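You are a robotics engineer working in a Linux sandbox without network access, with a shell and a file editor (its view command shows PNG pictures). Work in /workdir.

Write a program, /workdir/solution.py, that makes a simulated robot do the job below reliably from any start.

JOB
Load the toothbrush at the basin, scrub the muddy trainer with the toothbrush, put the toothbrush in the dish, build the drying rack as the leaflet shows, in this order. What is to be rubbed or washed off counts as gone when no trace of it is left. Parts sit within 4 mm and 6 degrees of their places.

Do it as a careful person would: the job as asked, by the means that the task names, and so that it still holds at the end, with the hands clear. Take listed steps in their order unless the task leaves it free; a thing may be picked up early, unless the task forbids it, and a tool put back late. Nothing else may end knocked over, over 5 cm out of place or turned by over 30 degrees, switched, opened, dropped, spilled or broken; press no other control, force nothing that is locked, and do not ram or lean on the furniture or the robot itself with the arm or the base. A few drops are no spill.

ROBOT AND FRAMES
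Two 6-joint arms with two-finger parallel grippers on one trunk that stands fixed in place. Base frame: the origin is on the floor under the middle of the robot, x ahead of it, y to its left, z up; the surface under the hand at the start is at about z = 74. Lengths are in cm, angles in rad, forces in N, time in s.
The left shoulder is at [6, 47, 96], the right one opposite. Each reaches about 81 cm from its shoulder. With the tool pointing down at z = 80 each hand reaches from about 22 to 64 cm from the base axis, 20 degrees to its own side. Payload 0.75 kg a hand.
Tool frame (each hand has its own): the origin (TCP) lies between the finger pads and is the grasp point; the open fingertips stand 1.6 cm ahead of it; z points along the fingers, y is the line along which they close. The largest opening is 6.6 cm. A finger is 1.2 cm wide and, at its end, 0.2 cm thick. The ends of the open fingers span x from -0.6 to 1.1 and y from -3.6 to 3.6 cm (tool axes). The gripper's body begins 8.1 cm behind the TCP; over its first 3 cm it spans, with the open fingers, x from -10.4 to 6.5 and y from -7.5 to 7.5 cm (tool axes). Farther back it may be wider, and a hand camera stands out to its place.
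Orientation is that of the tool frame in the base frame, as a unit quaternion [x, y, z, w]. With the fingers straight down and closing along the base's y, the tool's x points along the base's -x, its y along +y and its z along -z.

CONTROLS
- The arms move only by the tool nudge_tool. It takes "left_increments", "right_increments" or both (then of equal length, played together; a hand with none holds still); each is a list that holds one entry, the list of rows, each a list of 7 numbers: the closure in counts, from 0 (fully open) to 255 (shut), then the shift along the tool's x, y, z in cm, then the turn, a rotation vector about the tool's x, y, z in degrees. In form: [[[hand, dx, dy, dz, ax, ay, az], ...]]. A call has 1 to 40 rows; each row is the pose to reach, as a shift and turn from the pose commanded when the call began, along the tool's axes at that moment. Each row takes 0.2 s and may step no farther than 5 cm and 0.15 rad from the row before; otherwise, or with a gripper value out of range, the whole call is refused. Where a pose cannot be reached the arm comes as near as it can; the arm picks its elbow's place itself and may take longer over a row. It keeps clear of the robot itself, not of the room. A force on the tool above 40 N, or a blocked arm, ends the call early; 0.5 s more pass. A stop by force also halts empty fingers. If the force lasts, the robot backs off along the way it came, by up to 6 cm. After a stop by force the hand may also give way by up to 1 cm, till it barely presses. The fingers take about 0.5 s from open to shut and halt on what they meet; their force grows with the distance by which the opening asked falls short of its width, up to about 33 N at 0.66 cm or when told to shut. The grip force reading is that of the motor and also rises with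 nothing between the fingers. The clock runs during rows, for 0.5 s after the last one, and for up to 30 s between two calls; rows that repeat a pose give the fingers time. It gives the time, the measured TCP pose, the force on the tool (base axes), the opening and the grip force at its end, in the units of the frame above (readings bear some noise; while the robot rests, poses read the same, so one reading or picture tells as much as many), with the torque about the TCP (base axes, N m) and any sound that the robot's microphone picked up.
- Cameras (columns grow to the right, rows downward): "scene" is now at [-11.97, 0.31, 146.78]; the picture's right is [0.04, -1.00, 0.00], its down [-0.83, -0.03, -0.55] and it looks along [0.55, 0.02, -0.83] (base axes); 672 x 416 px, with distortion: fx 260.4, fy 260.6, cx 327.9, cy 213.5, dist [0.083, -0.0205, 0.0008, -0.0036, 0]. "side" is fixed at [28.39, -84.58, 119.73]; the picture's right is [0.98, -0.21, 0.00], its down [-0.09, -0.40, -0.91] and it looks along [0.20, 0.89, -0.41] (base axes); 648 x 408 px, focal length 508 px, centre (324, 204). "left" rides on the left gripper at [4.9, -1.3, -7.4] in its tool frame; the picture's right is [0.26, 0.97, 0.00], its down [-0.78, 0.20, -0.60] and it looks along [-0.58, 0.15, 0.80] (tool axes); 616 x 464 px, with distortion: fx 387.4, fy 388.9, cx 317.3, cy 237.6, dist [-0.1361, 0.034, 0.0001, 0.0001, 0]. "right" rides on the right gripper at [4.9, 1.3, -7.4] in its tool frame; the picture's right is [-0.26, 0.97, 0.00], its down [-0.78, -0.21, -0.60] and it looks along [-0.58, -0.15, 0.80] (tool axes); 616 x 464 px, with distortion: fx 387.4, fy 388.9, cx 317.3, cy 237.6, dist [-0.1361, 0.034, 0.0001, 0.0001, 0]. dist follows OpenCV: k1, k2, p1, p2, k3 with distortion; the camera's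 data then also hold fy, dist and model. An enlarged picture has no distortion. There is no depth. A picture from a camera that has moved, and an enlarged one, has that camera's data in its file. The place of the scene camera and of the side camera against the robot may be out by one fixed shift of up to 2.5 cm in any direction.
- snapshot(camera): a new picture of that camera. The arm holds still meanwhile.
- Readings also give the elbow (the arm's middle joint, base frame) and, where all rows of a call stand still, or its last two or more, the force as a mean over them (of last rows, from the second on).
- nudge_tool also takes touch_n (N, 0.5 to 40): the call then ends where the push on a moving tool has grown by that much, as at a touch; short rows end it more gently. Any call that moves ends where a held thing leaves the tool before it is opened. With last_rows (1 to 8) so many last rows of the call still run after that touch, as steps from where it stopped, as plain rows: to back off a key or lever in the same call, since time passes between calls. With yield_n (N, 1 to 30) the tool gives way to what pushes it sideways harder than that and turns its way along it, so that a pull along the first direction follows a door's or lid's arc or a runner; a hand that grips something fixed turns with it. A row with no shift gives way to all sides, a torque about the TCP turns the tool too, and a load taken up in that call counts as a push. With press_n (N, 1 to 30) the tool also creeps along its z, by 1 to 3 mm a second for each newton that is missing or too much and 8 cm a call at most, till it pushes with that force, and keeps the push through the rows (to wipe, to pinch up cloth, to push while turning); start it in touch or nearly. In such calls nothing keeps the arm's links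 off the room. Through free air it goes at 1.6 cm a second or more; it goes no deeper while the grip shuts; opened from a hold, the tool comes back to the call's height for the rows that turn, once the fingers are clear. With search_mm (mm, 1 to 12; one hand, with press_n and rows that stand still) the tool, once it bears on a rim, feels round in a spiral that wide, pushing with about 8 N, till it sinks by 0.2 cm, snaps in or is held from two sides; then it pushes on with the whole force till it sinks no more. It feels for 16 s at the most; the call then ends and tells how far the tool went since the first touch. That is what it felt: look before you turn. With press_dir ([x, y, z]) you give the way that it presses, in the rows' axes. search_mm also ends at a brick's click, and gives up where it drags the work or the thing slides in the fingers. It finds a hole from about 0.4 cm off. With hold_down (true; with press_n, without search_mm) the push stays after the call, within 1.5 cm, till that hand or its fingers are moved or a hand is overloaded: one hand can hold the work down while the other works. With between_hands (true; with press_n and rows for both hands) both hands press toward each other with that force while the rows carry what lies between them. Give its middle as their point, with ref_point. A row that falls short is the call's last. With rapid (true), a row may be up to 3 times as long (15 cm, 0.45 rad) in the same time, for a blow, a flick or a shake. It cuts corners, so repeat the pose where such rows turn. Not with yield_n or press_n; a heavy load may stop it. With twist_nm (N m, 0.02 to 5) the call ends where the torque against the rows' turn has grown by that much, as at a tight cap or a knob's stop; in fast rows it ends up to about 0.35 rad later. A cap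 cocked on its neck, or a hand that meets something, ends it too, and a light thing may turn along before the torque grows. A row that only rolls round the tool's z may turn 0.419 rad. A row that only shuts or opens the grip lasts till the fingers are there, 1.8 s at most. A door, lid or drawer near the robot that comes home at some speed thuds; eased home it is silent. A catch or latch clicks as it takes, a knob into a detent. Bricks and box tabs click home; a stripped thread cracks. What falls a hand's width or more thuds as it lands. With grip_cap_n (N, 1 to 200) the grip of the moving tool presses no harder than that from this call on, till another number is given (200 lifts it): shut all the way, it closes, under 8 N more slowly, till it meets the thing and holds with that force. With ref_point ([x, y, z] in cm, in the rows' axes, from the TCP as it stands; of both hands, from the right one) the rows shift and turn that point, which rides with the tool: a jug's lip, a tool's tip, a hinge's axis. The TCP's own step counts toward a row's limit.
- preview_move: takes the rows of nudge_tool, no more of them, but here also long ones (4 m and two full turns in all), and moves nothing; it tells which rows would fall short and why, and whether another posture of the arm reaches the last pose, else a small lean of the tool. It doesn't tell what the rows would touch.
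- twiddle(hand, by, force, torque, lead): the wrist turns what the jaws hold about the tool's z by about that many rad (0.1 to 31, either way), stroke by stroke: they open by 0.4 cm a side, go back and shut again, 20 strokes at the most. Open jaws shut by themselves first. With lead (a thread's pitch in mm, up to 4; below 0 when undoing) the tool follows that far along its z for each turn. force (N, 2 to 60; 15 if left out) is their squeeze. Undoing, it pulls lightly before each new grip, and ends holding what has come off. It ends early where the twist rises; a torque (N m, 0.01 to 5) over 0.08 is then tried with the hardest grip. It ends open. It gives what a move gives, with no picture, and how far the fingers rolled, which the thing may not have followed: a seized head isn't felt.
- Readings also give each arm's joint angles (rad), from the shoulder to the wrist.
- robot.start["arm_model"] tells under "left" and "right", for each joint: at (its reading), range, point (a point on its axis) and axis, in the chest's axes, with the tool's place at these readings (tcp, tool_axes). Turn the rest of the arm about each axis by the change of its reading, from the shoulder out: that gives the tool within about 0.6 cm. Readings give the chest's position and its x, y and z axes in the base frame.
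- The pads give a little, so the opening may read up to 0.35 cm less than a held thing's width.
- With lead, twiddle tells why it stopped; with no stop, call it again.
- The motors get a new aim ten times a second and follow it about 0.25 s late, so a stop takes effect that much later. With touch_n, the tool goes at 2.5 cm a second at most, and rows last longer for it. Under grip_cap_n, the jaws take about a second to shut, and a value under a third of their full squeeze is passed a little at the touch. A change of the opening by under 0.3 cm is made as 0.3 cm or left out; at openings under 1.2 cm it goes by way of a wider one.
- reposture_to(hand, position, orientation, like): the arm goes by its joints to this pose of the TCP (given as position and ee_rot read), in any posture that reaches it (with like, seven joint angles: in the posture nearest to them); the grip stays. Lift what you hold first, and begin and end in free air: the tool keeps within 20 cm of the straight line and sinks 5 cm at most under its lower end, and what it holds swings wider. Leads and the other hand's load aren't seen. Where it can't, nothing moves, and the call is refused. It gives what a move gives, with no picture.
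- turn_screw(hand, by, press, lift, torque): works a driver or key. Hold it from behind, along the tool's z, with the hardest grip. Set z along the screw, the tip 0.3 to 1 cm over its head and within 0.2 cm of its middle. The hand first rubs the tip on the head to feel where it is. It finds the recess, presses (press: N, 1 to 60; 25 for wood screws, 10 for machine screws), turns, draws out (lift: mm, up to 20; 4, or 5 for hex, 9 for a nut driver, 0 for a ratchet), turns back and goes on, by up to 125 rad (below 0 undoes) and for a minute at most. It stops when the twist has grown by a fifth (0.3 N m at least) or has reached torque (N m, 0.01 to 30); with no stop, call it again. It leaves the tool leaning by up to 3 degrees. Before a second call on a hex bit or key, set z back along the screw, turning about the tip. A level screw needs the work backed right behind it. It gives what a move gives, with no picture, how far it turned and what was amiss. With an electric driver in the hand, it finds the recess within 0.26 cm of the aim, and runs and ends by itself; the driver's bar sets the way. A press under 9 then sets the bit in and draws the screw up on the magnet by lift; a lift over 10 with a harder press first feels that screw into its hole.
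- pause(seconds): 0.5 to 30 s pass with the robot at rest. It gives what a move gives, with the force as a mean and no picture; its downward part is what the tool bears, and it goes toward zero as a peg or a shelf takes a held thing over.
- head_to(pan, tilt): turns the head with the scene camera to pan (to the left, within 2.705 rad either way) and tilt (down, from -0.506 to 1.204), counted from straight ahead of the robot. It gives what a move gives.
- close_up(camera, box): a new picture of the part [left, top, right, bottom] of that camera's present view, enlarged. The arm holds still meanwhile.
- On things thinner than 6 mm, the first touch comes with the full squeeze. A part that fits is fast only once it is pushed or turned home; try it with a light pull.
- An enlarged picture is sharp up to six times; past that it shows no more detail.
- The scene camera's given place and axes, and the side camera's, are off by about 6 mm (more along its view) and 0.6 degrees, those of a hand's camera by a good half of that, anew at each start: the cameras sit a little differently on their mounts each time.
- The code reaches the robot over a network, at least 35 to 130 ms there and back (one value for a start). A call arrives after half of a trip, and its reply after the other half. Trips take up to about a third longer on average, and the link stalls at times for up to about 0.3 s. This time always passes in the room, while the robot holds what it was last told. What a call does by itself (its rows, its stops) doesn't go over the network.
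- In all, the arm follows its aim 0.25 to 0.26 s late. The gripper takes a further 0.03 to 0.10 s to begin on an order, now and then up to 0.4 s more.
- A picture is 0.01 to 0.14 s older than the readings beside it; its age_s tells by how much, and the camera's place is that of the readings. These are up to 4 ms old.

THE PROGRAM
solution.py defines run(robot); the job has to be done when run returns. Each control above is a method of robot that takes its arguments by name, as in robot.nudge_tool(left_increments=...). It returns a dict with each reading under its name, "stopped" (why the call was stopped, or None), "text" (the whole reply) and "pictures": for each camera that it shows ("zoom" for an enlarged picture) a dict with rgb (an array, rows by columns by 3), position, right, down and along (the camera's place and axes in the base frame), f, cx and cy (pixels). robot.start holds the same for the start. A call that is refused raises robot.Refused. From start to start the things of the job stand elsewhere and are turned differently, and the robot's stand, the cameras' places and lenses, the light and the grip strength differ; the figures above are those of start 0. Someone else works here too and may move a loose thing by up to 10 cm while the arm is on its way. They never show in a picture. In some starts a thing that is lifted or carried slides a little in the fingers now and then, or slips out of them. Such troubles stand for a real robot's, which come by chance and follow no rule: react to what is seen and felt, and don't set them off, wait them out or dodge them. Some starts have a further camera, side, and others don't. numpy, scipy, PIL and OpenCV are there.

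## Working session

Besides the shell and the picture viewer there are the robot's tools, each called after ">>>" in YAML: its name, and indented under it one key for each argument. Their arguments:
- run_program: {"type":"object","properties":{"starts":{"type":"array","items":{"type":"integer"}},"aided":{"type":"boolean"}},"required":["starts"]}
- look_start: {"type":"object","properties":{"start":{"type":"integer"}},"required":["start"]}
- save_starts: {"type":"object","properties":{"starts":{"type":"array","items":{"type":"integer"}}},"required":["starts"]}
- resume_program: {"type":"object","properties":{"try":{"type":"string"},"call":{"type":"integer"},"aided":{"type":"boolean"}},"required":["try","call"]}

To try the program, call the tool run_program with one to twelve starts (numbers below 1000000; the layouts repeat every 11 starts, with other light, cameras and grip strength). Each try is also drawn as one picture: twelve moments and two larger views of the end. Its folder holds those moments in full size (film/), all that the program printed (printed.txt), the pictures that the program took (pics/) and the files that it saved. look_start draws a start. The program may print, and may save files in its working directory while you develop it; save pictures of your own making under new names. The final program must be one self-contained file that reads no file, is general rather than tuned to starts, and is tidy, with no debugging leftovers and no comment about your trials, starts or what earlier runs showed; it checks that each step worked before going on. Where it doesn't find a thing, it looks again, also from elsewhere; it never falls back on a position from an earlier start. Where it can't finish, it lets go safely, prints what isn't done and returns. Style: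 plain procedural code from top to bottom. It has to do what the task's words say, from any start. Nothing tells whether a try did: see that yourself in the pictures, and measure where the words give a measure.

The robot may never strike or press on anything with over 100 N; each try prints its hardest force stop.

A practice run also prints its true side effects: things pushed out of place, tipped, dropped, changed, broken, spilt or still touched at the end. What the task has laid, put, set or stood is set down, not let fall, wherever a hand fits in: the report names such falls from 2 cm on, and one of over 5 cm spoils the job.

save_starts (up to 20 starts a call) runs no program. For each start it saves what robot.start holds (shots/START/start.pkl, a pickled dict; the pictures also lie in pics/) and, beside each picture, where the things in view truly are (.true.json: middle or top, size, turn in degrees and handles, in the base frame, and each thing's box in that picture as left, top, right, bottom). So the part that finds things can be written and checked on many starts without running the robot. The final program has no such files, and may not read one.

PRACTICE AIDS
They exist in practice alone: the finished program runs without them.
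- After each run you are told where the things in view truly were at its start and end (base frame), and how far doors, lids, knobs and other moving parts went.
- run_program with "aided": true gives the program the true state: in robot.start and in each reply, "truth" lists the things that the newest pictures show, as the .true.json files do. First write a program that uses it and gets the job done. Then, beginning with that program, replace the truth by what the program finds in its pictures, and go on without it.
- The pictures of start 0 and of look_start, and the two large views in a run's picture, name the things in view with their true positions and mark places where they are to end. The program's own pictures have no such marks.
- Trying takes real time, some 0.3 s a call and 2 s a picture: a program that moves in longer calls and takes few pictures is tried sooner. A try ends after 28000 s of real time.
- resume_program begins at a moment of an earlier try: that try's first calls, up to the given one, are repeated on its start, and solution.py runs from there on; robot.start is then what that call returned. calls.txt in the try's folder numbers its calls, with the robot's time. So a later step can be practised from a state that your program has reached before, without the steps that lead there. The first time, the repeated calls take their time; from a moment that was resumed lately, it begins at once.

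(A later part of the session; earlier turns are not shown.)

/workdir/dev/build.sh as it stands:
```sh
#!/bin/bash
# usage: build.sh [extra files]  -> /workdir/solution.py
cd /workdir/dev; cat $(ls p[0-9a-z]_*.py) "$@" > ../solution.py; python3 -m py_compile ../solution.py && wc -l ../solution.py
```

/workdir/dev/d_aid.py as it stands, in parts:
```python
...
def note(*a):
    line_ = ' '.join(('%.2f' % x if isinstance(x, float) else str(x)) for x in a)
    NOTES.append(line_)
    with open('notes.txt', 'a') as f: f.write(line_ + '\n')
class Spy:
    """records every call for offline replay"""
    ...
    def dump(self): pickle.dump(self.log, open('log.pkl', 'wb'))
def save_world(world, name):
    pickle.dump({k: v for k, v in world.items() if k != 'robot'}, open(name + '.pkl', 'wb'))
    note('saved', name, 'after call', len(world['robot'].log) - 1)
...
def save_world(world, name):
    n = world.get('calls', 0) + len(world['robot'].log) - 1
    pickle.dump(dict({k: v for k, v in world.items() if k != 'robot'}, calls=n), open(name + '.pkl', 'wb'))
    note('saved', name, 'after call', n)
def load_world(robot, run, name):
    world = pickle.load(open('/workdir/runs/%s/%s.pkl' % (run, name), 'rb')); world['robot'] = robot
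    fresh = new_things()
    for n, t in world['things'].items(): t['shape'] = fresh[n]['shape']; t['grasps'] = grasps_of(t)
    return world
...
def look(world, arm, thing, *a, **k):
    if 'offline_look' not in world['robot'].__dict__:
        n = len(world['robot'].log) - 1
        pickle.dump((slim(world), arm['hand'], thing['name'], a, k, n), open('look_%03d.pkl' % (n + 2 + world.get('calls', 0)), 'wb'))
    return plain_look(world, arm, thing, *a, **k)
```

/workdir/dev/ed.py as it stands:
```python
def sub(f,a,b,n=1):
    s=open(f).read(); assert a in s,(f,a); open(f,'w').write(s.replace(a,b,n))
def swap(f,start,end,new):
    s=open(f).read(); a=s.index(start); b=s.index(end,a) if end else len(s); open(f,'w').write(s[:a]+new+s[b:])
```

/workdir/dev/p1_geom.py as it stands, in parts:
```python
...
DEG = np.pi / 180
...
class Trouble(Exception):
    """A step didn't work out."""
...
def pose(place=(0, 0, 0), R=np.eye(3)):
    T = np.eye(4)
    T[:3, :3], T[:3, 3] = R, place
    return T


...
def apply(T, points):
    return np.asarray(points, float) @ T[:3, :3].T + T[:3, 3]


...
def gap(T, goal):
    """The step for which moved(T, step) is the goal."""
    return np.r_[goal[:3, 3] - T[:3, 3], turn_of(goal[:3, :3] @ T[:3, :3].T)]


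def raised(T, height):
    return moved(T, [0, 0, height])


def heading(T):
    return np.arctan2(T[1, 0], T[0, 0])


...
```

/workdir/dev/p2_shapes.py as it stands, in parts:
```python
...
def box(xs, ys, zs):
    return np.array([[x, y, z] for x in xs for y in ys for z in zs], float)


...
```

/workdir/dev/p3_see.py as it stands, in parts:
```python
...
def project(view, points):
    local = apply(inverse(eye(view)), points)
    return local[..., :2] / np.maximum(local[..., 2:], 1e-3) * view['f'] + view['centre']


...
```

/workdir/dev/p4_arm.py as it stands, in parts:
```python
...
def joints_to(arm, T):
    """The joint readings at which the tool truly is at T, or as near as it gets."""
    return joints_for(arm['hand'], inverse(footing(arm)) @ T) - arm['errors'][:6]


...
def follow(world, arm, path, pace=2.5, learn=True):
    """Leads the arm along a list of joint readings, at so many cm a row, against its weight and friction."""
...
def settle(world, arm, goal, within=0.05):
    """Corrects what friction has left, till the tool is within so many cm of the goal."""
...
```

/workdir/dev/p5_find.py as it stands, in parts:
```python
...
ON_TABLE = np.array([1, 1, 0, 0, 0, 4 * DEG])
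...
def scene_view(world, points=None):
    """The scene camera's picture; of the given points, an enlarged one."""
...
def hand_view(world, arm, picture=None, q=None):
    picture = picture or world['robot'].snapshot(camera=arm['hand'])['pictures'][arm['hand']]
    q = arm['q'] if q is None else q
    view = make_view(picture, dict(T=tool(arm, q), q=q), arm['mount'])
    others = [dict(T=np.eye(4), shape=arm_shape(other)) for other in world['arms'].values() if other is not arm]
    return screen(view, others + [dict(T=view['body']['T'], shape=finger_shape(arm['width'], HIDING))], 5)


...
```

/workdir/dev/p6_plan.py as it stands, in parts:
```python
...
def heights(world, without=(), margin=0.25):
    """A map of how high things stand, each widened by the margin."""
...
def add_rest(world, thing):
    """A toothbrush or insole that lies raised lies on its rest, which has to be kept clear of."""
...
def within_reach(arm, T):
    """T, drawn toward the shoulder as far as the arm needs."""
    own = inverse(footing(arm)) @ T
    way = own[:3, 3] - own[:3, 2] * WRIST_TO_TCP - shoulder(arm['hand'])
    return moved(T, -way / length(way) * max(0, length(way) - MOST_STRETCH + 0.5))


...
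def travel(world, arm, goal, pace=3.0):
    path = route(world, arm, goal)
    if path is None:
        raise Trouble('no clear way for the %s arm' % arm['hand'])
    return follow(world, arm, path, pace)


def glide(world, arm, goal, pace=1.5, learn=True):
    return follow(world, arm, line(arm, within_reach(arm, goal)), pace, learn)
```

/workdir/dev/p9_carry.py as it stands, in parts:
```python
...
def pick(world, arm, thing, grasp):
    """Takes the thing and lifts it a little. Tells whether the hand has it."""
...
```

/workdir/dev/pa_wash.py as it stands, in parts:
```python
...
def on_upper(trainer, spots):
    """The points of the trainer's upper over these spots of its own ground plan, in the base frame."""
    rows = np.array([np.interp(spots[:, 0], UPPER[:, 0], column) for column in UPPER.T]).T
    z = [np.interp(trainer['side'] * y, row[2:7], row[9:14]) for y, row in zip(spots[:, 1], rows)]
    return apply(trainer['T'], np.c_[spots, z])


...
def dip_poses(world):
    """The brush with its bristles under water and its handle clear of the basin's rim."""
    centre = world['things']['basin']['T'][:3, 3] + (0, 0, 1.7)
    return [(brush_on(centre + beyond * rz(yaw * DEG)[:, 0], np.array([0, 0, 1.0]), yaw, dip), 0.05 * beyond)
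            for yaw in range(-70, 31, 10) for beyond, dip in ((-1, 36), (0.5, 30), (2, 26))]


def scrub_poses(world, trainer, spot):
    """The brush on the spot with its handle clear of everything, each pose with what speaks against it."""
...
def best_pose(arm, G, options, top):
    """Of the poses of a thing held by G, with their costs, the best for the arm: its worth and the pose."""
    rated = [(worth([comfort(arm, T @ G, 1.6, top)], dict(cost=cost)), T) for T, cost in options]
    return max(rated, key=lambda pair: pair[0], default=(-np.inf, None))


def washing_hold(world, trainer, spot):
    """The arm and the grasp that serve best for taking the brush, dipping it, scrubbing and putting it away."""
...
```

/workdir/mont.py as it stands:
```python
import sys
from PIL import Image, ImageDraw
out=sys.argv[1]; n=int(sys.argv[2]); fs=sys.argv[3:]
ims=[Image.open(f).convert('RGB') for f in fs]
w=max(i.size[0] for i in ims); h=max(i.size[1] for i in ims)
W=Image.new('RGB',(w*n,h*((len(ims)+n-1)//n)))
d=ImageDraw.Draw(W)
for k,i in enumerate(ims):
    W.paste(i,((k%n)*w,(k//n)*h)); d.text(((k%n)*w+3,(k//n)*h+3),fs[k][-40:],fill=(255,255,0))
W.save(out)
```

View /workdir/all_scene.png

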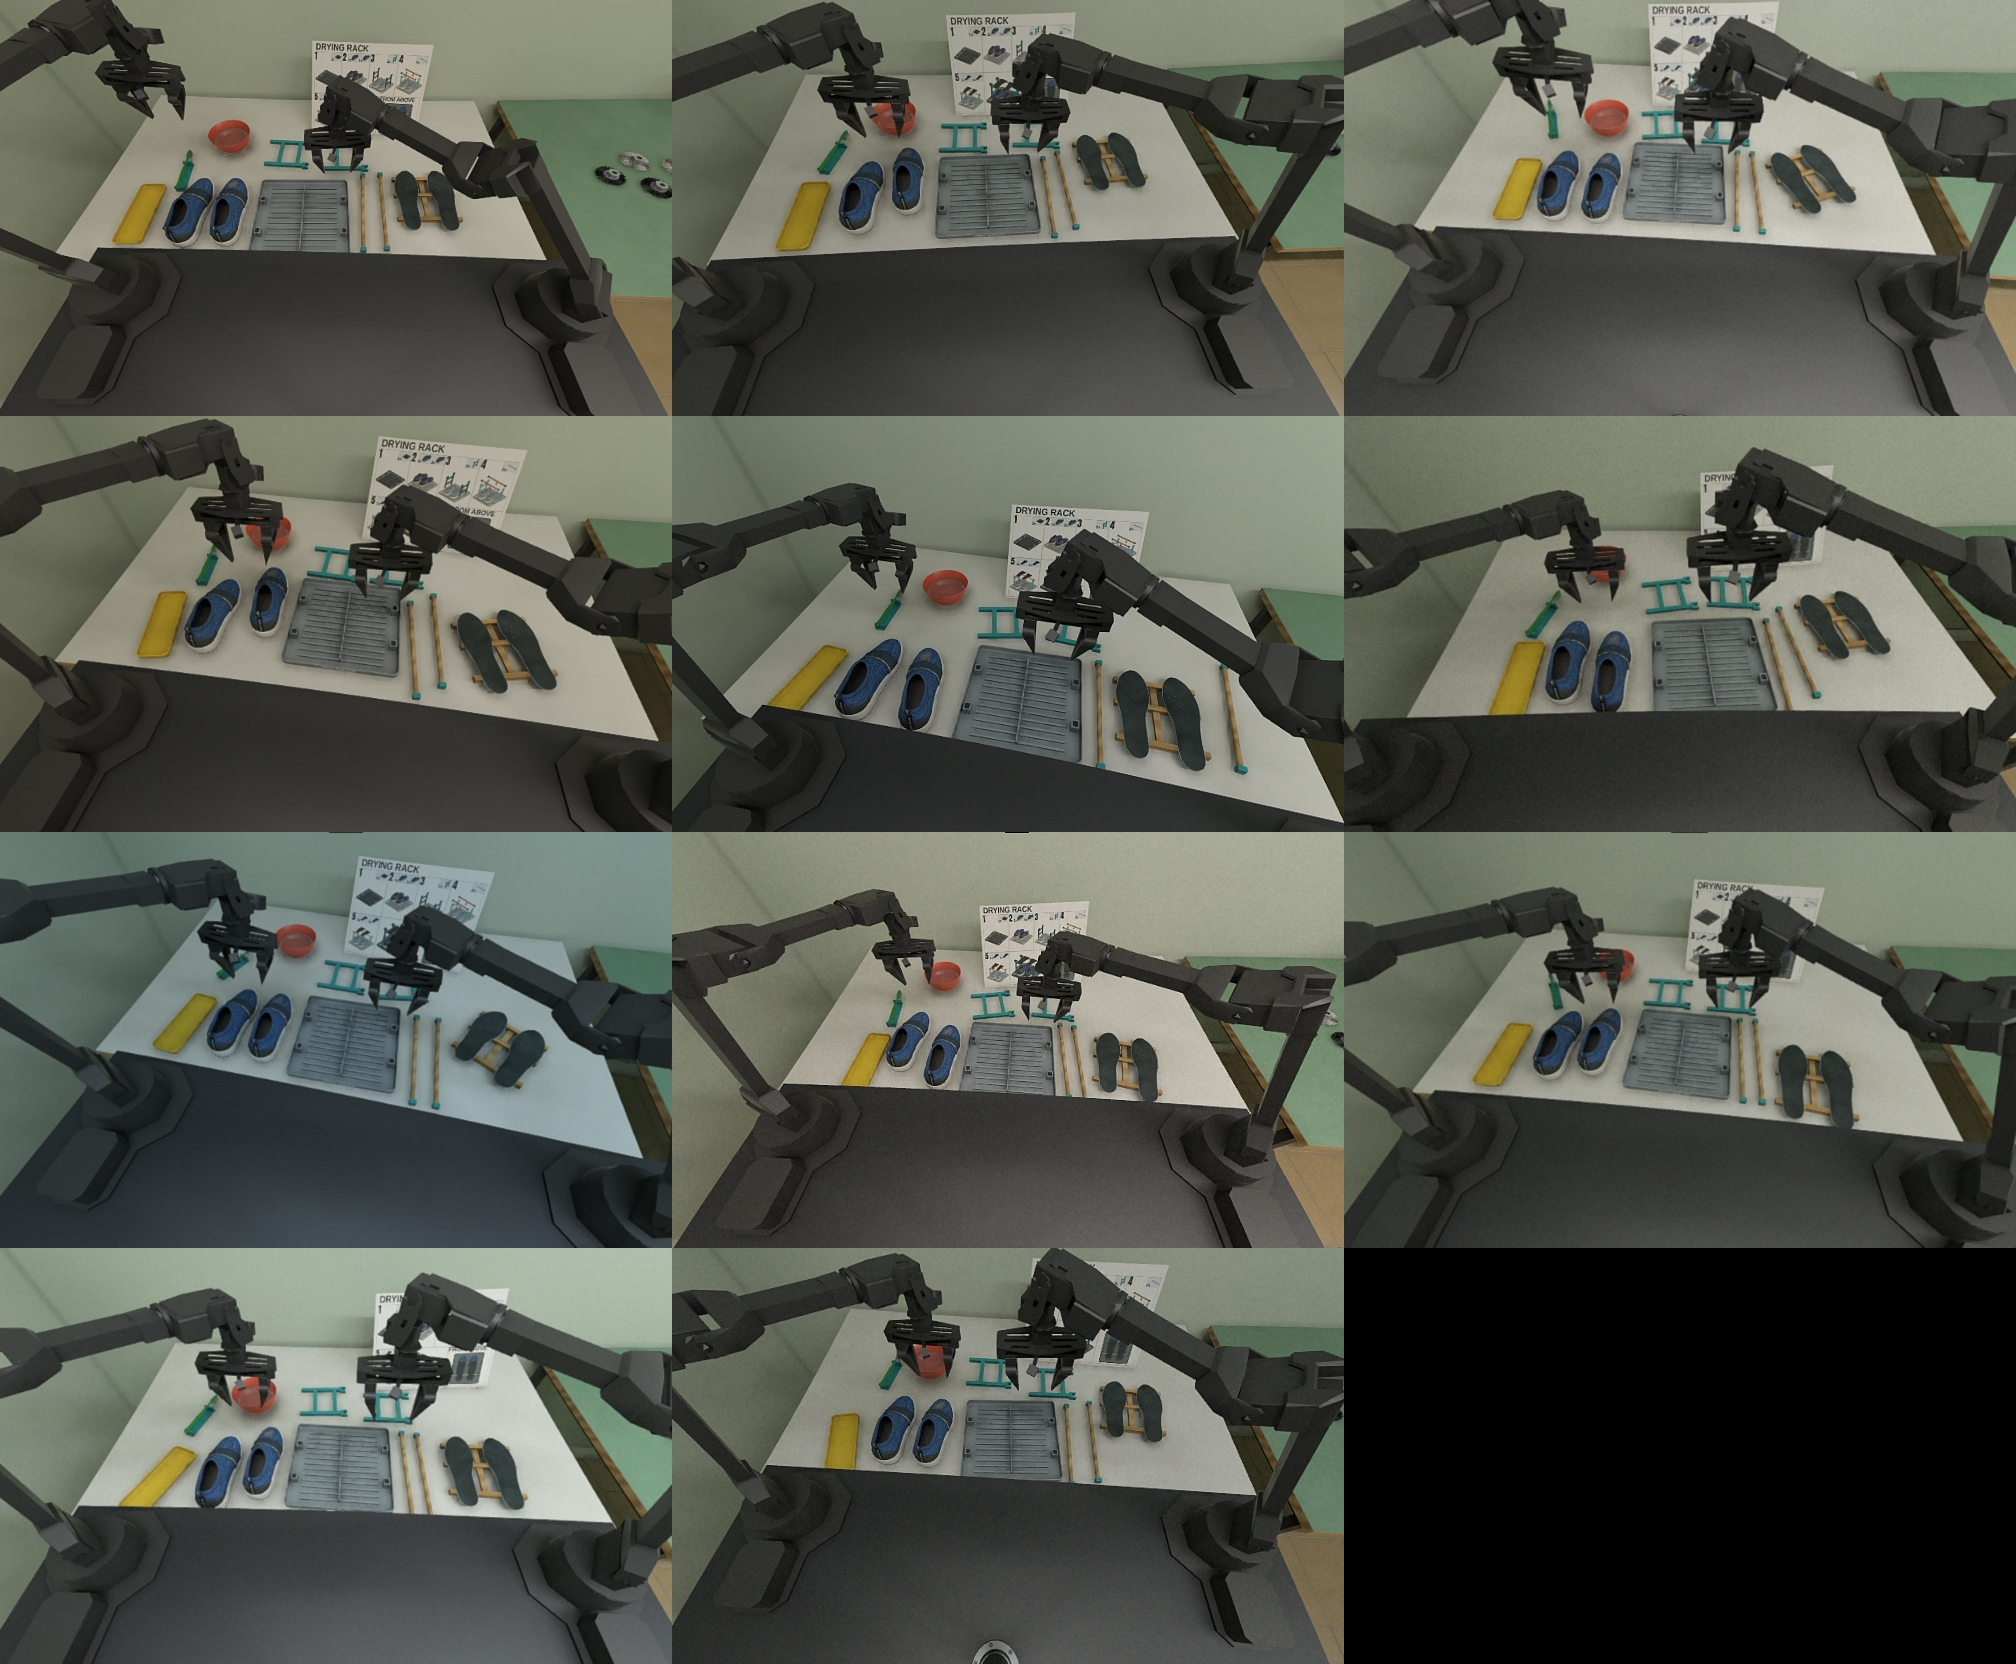

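```bash
cd /workdir/dev && cat > t_dev.py <<'E'

def force(world, arm): return np.array(world['robot'].last[arm['hand'] + '_force'])
def shot(world, arm, pts, name):
    """hand close-up of the points"""
    v = hand_view(world, arm); px = project(v, pts) - 24
    c = px.mean(0); h = np.array([616, 464]) * max((np.ptp(px, axis=0) / (616, 464)).max(), 1 / 6) / 2
    c = np.clip(c, h, np.array([616, 464]) - h)
    p = world['robot'].close_up(camera=arm['hand'], box=np.r_[c - h, c + h].tolist())['pictures']['zoom']
    s = scene_view(world, pts)
    im = np.clip(215 * np.maximum(s['image'], 0) ** .75, 0, 255).astype(np.uint8)
    cv2.imwrite(name + '.jpg', np.hstack([cv2.resize(p['rgb'], (552, 416)), im])[:, :, ::-1])
def run(robot):
    robot = Spy(robot)
    try:
        world = load_world(robot, '011_start0', 'ready'); th = world['things']; brush, trainer = th['toothbrush'], th['right trainer']
        world['fixtures'] = []
        for t in th.values(): add_rest(world, t)
        for a in world['arms'].values(): a.setdefault('adrift', False)
        sp = np.array([8, .3])
        arm, grasp = washing_hold(world, trainer, sp); note(arm['hand'], grasp['G'][:3, 3], grasp['G'][:3, 2], grasp['G'][:3, 0])
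        if not pick(world, arm, brush, grasp): raise Trouble('pick')
        save_world(world, 'brush')
        top = heights(world, [brush]); T = best_pose(arm, arm['grasp'], dip_poses(world), top)[1]
        travel(world, arm, within_reach(arm, raised(T @ arm['grasp'], 6)))
        look(world, arm, brush); look(world, arm, th['basin'], ON_TABLE / 2)
        shot(world, arm, apply(brush['T'], box((4, 10), (-2, 2), (-2, 2))), 'dry')
        glide(world, arm, T @ arm['grasp'], 1.0); note('dip', gap(brush['T'], T) * U)
        robot.pause(seconds=2)
        look(world, arm, brush)
        shot(world, arm, apply(brush['T'], box((4, 10), (-2, 2), (-2, 2))), 'in')
        glide(world, arm, raised(T @ arm['grasp'], 6), 1.0)
        shot(world, arm, apply(brush['T'], box((4, 10), (-2, 2), (-2, 2))), 'wet')
        T = best_pose(arm, arm['grasp'], scrub_poses(world, trainer, sp), top)[1]; note('scrub pose', heading(T) / DEG, T[:3, 2])
        travel(world, arm, raised(T @ arm['grasp'], 4))
        look(world, arm, brush); look(world, arm, trainer, ON_TABLE / 2)
        shot(world, arm, on_upper(trainer, box((4.5, 11.5), (-3, 3), [0])[:, :2]), 'mud0')
        world['scrub'] = T
        save_world(world, 'wet')
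    except Trouble as e: print('TROUBLE', e)
    finally: robot.dump()
E
./build.sh d_aid.py t_dev.py
```

```text
1534 ../solution.py
```

>>> resume_program:
  try: "011_start0"
  call: 42
  aided: true

```text
start 0: the program ran to its end; ended at 83 s after 38 calls; force stops 0; side effects: green toothbrush is still touched; picture: runs/016_start0/film.png
truly, at the start (base frame, cm): toothbrush middle [51.9, 53.9, 76.0], turned 5.0 degrees; basin middle [67.3, 40.6, 77.0], turned -162.0 degrees; muddy trainer middle [35.5, 33.7, 79.3], turned 3.0 degrees; dish top [34.3, 61.7, 74.4], turned -88.0 degrees; rack tray middle [33.9, 10.9, 75.4], turned -89.0 degrees; side frame middle [63.0, 18.8, 74.6], turned 88.0 degrees; cross rail middle [37.3, -8.7, 74.9], turned -2.0 degrees; side frame middle [61.8, -2.9, 74.6], turned 92.0 degrees; cross rail middle [38.0, -15.4, 74.9], turned 0.0 degrees; washed trainer middle [35.0, 45.5, 79.3], turned 0.0 degrees; left washed insole middle [35.8, -23.7, 75.8], turned 1.0 degrees; right washed insole middle [36.0, -35.5, 75.8], turned 1.0 degrees; insole ball middle [44.9, -23.7, 75.8], turned to -0.0 degrees (shut -50.0, open 65.0); insole toe middle [50.2, -24.0, 75.8], turned to 0.0 degrees (shut -50.0, open 65.0); brush rest middle [50.0, 53.7, 75.1], turned -85.0 degrees; insole rest middle [42.4, -29.5, 74.8], turned -89.0 degrees
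truly, at the end (base frame, cm): toothbrush middle [43.9, 26.9, 83.1], turned 89.0 degrees; basin middle [67.3, 40.6, 77.0], turned -162.0 degrees; muddy trainer middle [35.5, 33.7, 79.3], turned 3.0 degrees; dish top [34.3, 61.7, 74.4], turned -88.0 degrees; rack tray middle [33.9, 10.9, 75.4], turned -89.0 degrees; side frame middle [63.0, 18.8, 74.6], turned 88.0 degrees; cross rail middle [37.3, -8.7, 74.9], turned -2.0 degrees; side frame middle [61.8, -2.9, 74.6], turned 92.0 degrees; cross rail middle [38.0, -15.4, 74.9], turned 0.0 degrees; washed trainer middle [35.0, 45.5, 79.3], turned 0.0 degrees; left washed insole middle [35.8, -23.7, 75.8], turned 1.0 degrees; right washed insole middle [36.0, -35.5, 75.8], turned 1.0 degrees; brush rest middle [50.0, 53.7, 75.1], turned -85.0 degrees; dish middle [34.3, 61.7, 74.8], turned -88.0 degrees
truly, parts that move: insole ball turns from -50 (shut) to 65 (open) degrees: -0 at the start, -0 to -0 on the way, -0 at the end; insole toe turns from -50 (shut) to 65 (open) degrees: 0 at the start, 0 to 0 on the way, 0 at the end
```

```bash
cd /workdir/runs/016_start0 && cat notes.txt printed.txt; ls; python3 /workdir/mont.py /workdir/m.png 1 dry.jpg in.jpg wet.jpg mud0.jpg; python3 /workdir/mont.py /workdir/m2.png 1 look_*.jpg
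```

```text
washing hold -0.69
left [-5.27  0.    1.09] [ 0.34  0.   -0.94] [-0.94  0.   -0.34]
look toothbrush hand [-0.11  0.01 -0.01  0.03  0.06 -0.02] thing [ 0.02 -0.01 -0.    0.   -0.   -0.13] 0.98 1133 #45 err [0.07 0.1  0.03] yaw 4.7/5.0 tilt 0.0/180
at grasp [-0.03 -0.02 -0.02 -0.06  0.08 -0.1 ]
width 1.06 [-0.03  0.01  0.02  0.02 -0.15 -0.18]
width 1.06
look toothbrush hand [ 0.02  0.02  0.01  0.03 -0.   -0.01] thing [ 0.03  0.05  0.04  4.04  0.37 -0.02] 0.96 751 #53 err [ 0.02  0.13 -0.04] yaw 4.7/5.0 tilt 4.3/180
saved brush after call 53
look toothbrush hand [-0.19  0.26 -0.28  0.61  0.26 -0.16] thing [-0.25  0.24 -0.08  0.54  1.27  0.04] 0.82 734 #56 err [0.04 0.36 0.02] yaw 10.3/10.0 tilt 30.6/150
look basin hand [-0.04  0.05 -0.02  0.13  0.13 -0.24] thing [-0.   -0.    0.    0.   -0.   -0.06] 0.89 694 #58 err [-0.03  0.14 -3.  ] yaw 1.5/-162.0 tilt 0.0/0
dip [-0.09  0.1   0.04  0.02 -0.08 -0.13]
look toothbrush hand [-0.07 -0.   -0.    0.    0.05 -0.07] thing [-0.04 -0.03 -0.03  0.2  -0.18  0.11] 0.87 692 #65 err [-0.05  0.33  0.05] yaw 10.3/10.0 tilt 29.9/151
scrub pose 89.56 [ 0.31 -0.03  0.95]
look toothbrush hand [ 0.02 -0.01  0.07  0.12  0.22 -0.15] thing [ 0.1   0.09  0.07  0.86  0.02 -0.51] 0.94 1147 #75 err [-0.05  0.09  0.03] yaw 88.9/89.0 tilt 18.1/166
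look right trainer hand [-0.   -0.02 -0.02  0.11  0.11 -0.11] thing [-0. -0. -0.  0. -0. -0.] 0.89 1400 #77 err [ 0.06  0.06 -0.  ] yaw 3.4/3.0 tilt 0.0/0
saved wet after call 80
brush.pkl
calls.txt
dry.jpg
film
film.png
in.jpg
log.pkl
look_045.jpg
look_045.pkl
look_053.jpg
look_053.pkl
look_056.jpg
look_056.pkl
look_058.jpg
look_058.pkl
look_065.jpg
look_065.pkl
look_075.jpg
look_075.pkl
look_077.jpg
look_077.pkl
mud0.jpg
notes.txt
pics
printed.txt
solution.py
wet.jpg
wet.pkl
```

View /workdir/m.png

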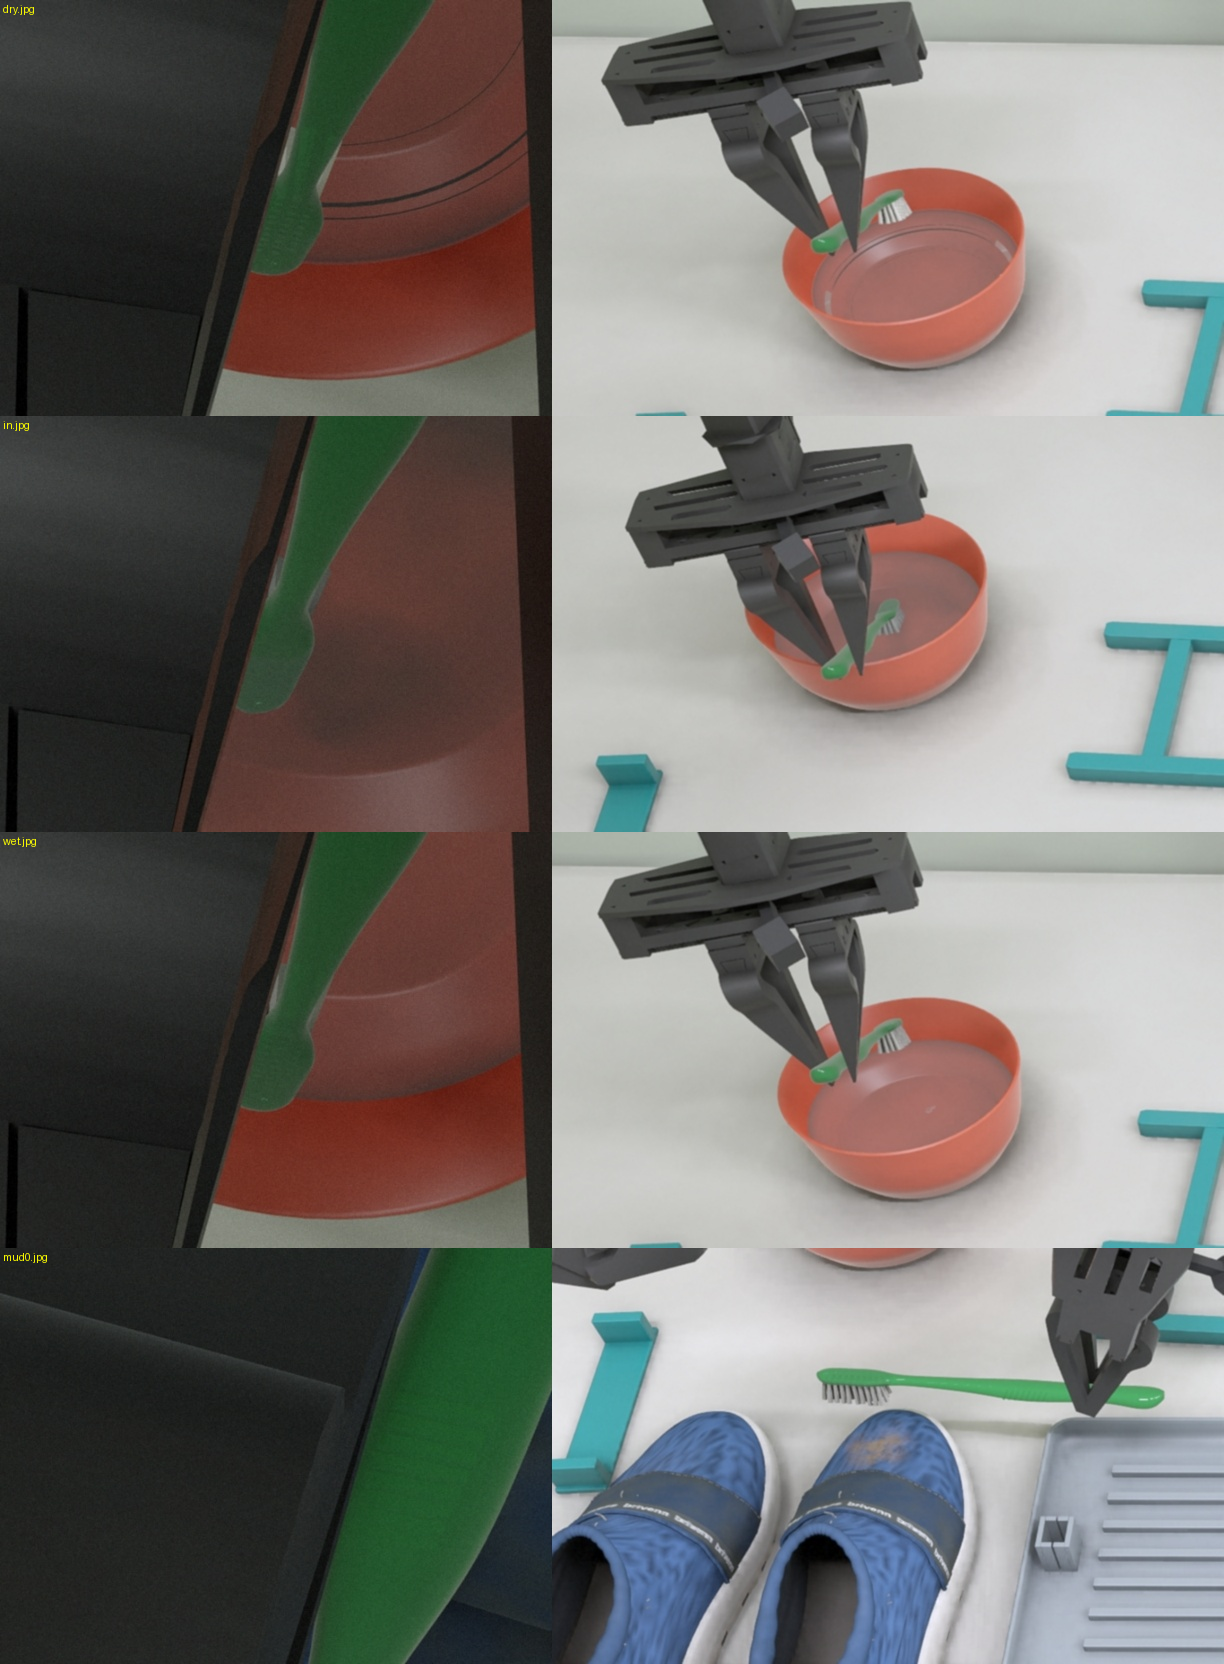

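```bash
cd /workdir/dev && python3 - <<'E'
from ed import *
swap('t_dev.py','def run(robot)',None,'''def zoom(world, pts, name):
    s = scene_view(world, pts)
    im = np.clip(215 * np.maximum(s['image'], 0) ** .75, 0, 255).astype(np.uint8)
    cv2.imwrite(name + '.jpg', im[:, :, ::-1]); return s
def run(robot):
    robot = Spy(robot)
    try:
        world = load_world(robot, '016_start0', 'wet'); th = world['things']; brush, trainer = th['toothbrush'], th['right trainer']
        arm = world['arms']['left']; T = world['scrub']; toe = on_upper(trainer, box((4.5, 11.5), (-3, 3), [0])[:, :2])
        for k, depth in enumerate((0, .3, .6, 1.0)):
            G = arm['grasp']
            glide(world, arm, T @ pose([0, 0, 1]) @ G, 1.0); settle(world, arm, T @ pose([0, 0, 1]) @ G, 0.1); f0 = force(world, arm)
            glide(world, arm, T @ pose([0, 0, -depth]) @ G, 0.5, False)
            note('depth', depth, 'at', gap(T, brush['T']) * U, 'F', force(world, arm), f0)
            path = [joints_to(arm, T @ pose([x, 0, -depth]) @ G) for x in (1.2, -1.2) * 4 + (0,)]
            follow(world, arm, path, 1.0, False)
            note('after', gap(T, brush['T']) * U, 'F', force(world, arm))
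            zoom(world, toe, 'on%d' % k)
            glide(world, arm, raised(T @ G, 4), 1.0, False)
            look(world, arm, brush); look(world, arm, trainer, ON_TABLE / 2)
            zoom(world, toe, 'mud%d' % k)
    except Trouble as e: print('TROUBLE', e)
    finally: robot.dump()
''')
E
./build.sh d_aid.py t_dev.py
```

```text
1528 ../solution.py
```

>>> resume_program:
  try: "016_start0"
  call: 80
  aided: true

```text
start 0: the program ran to its end; ended at 135 s after 42 calls; force stops 0; side effects: green toothbrush is still touched; picture: runs/017_start0/film.png
truly, at the start (base frame, cm): toothbrush middle [51.9, 53.9, 76.0], turned 5.0 degrees; basin middle [67.3, 40.6, 77.0], turned -162.0 degrees; muddy trainer middle [35.5, 33.7, 79.3], turned 3.0 degrees; dish top [34.3, 61.7, 74.4], turned -88.0 degrees; rack tray middle [33.9, 10.9, 75.4], turned -89.0 degrees; side frame middle [63.0, 18.8, 74.6], turned 88.0 degrees; cross rail middle [37.3, -8.7, 74.9], turned -2.0 degrees; side frame middle [61.8, -2.9, 74.6], turned 92.0 degrees; cross rail middle [38.0, -15.4, 74.9], turned 0.0 degrees; washed trainer middle [35.0, 45.5, 79.3], turned 0.0 degrees; left washed insole middle [35.8, -23.7, 75.8], turned 1.0 degrees; right washed insole middle [36.0, -35.5, 75.8], turned 1.0 degrees; insole ball middle [44.9, -23.7, 75.8], turned to -0.0 degrees (shut -50.0, open 65.0); insole toe middle [50.2, -24.0, 75.8], turned to 0.0 degrees (shut -50.0, open 65.0); brush rest middle [50.0, 53.7, 75.1], turned -85.0 degrees; insole rest middle [42.4, -29.5, 74.8], turned -89.0 degrees
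truly, at the end (base frame, cm): toothbrush middle [44.0, 26.8, 83.8], turned 88.0 degrees; basin middle [67.3, 40.6, 77.0], turned -162.0 degrees; muddy trainer middle [35.4, 33.8, 79.3], turned 5.0 degrees; dish top [34.3, 61.7, 74.4], turned -88.0 degrees; rack tray middle [33.9, 10.9, 75.4], turned -89.0 degrees; side frame middle [63.0, 18.8, 74.6], turned 88.0 degrees; cross rail middle [37.3, -8.7, 74.9], turned -2.0 degrees; side frame middle [61.8, -2.9, 74.6], turned 92.0 degrees; cross rail middle [38.0, -15.4, 74.9], turned 0.0 degrees; washed trainer middle [35.0, 45.5, 79.3], turned 0.0 degrees; left washed insole middle [35.8, -23.7, 75.8], turned 1.0 degrees; right washed insole middle [36.0, -35.5, 75.8], turned 1.0 degrees; brush rest middle [50.0, 53.7, 75.1], turned -85.0 degrees; dish middle [34.3, 61.7, 74.8], turned -88.0 degrees
truly, parts that move: insole ball turns from -50 (shut) to 65 (open) degrees: -0 at the start, -0 to -0 on the way, -0 at the end; insole toe turns from -50 (shut) to 65 (open) degrees: 0 at the start, 0 to 0 on the way, 0 at the end
```

```bash
cd /workdir/runs/017_start0 && cat notes.txt printed.txt; python3 /workdir/mont.py /workdir/m.png 2 on0.jpg mud0.jpg on1.jpg mud1.jpg on2.jpg mud2.jpg on3.jpg mud3.jpg
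```

```text
depth 0 at [ 0.09  0.1   0.06 -0.15 -0.13  0.32] F [ 3.4 -1.3  3.8] [ 2.3 -2.9  3.9]
after [-0.06  0.1  -0.17  0.28  0.34  0.08] F [ 13.9 -11.7  -3.9]
look toothbrush hand [ 0.01  0.01  0.05  0.15  0.13 -0.06] thing [ 0.03  0.04  0.25  1.98  0.24 -0.23] 0.94 1152 #87 err [0.03 0.11 0.05] yaw 89.2/89.0 tilt 18.4/166
look right trainer hand [ 0.01 -0.02  0.    0.15  0.11 -0.06] thing [-0.01  0.03 -0.    0.   -0.    0.25] 0.90 1391 #89 err [ 0.16  0.09 -0.  ] yaw 3.6/4.0 tilt 0.0/0
depth 0.30 at [ 0.01  0.02 -0.23  0.05  0.04 -0.02] F [ 3.1 -1.6  4. ] [ 0.4 -1.6  3.1]
after [-0.18 -0.05 -0.39  0.19  0.17  0.03] F [13.4 -9.7 -4.2]
look toothbrush hand [-0.01  0.    0.01  0.16  0.06 -0.07] thing [ 0.09  0.02  0.4   3.91 -0.01 -1.01] 0.96 1199 #97 err [-0.04  0.08  0.03] yaw 88.3/88.0 tilt 18.9/165
look right trainer hand [ 0.01 -0.02  0.02  0.14  0.04 -0.04] thing [-0.03  0.04 -0.    0.   -0.    0.46] 0.92 1321 #99 err [ 0.13  0.03 -0.  ] yaw 4.1/4.0 tilt 0.0/0
depth 0.60 at [-0.06  0.03 -0.45 -0.04  0.08  0.14] F [ 2.6 -0.9  5.3] [13.6 -9.  -3.7]
after [-0.15  0.11 -0.51  0.34 -0.04 -0.04] F [ 13.3 -10.1  -4.7]
look toothbrush hand [-0.01 -0.04 -0.01  0.13  0.04 -0.04] thing [ 0.1  -0.05  0.47  4.82 -0.68 -0.99] 0.96 1244 #109 err [0.02 0.07 0.06] yaw 88.7/89.0 tilt 18.6/165
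look right trainer hand [ 0.01 -0.03  0.02  0.11  0.02 -0.02] thing [-0.01  0.02 -0.    0.   -0.    0.36] 0.97 1252 #111 err [ 0.12  0.05 -0.  ] yaw 4.5/4.0 tilt 0.0/0
depth 1.00 at [-0.18  0.01 -0.85 -0.01  0.09 -0.05] F [ 3.7 -1.   3.5] [ 1.  -1.1  4. ]
after [-0.34  0.09 -0.97  0.06  0.08 -0.06] F [12.2 -8.8 -4.3]
look toothbrush hand [-0.   -0.02  0.01  0.13  0.02 -0.01] thing [ 0.17 -0.04  0.63  6.53 -0.74 -1.78] 0.94 1354 #119 err [0.04 0.07 0.05] yaw 87.9/88.0 tilt 19.2/163
look right trainer hand [ 0.01 -0.03  0.03  0.1  -0.01  0.  ] thing [-0.01  0.02 -0.    0.   -0.    0.26] 0.94 1185 #121 err [ 0.11  0.07 -0.  ] yaw 4.7/5.0 tilt 0.0/0
```

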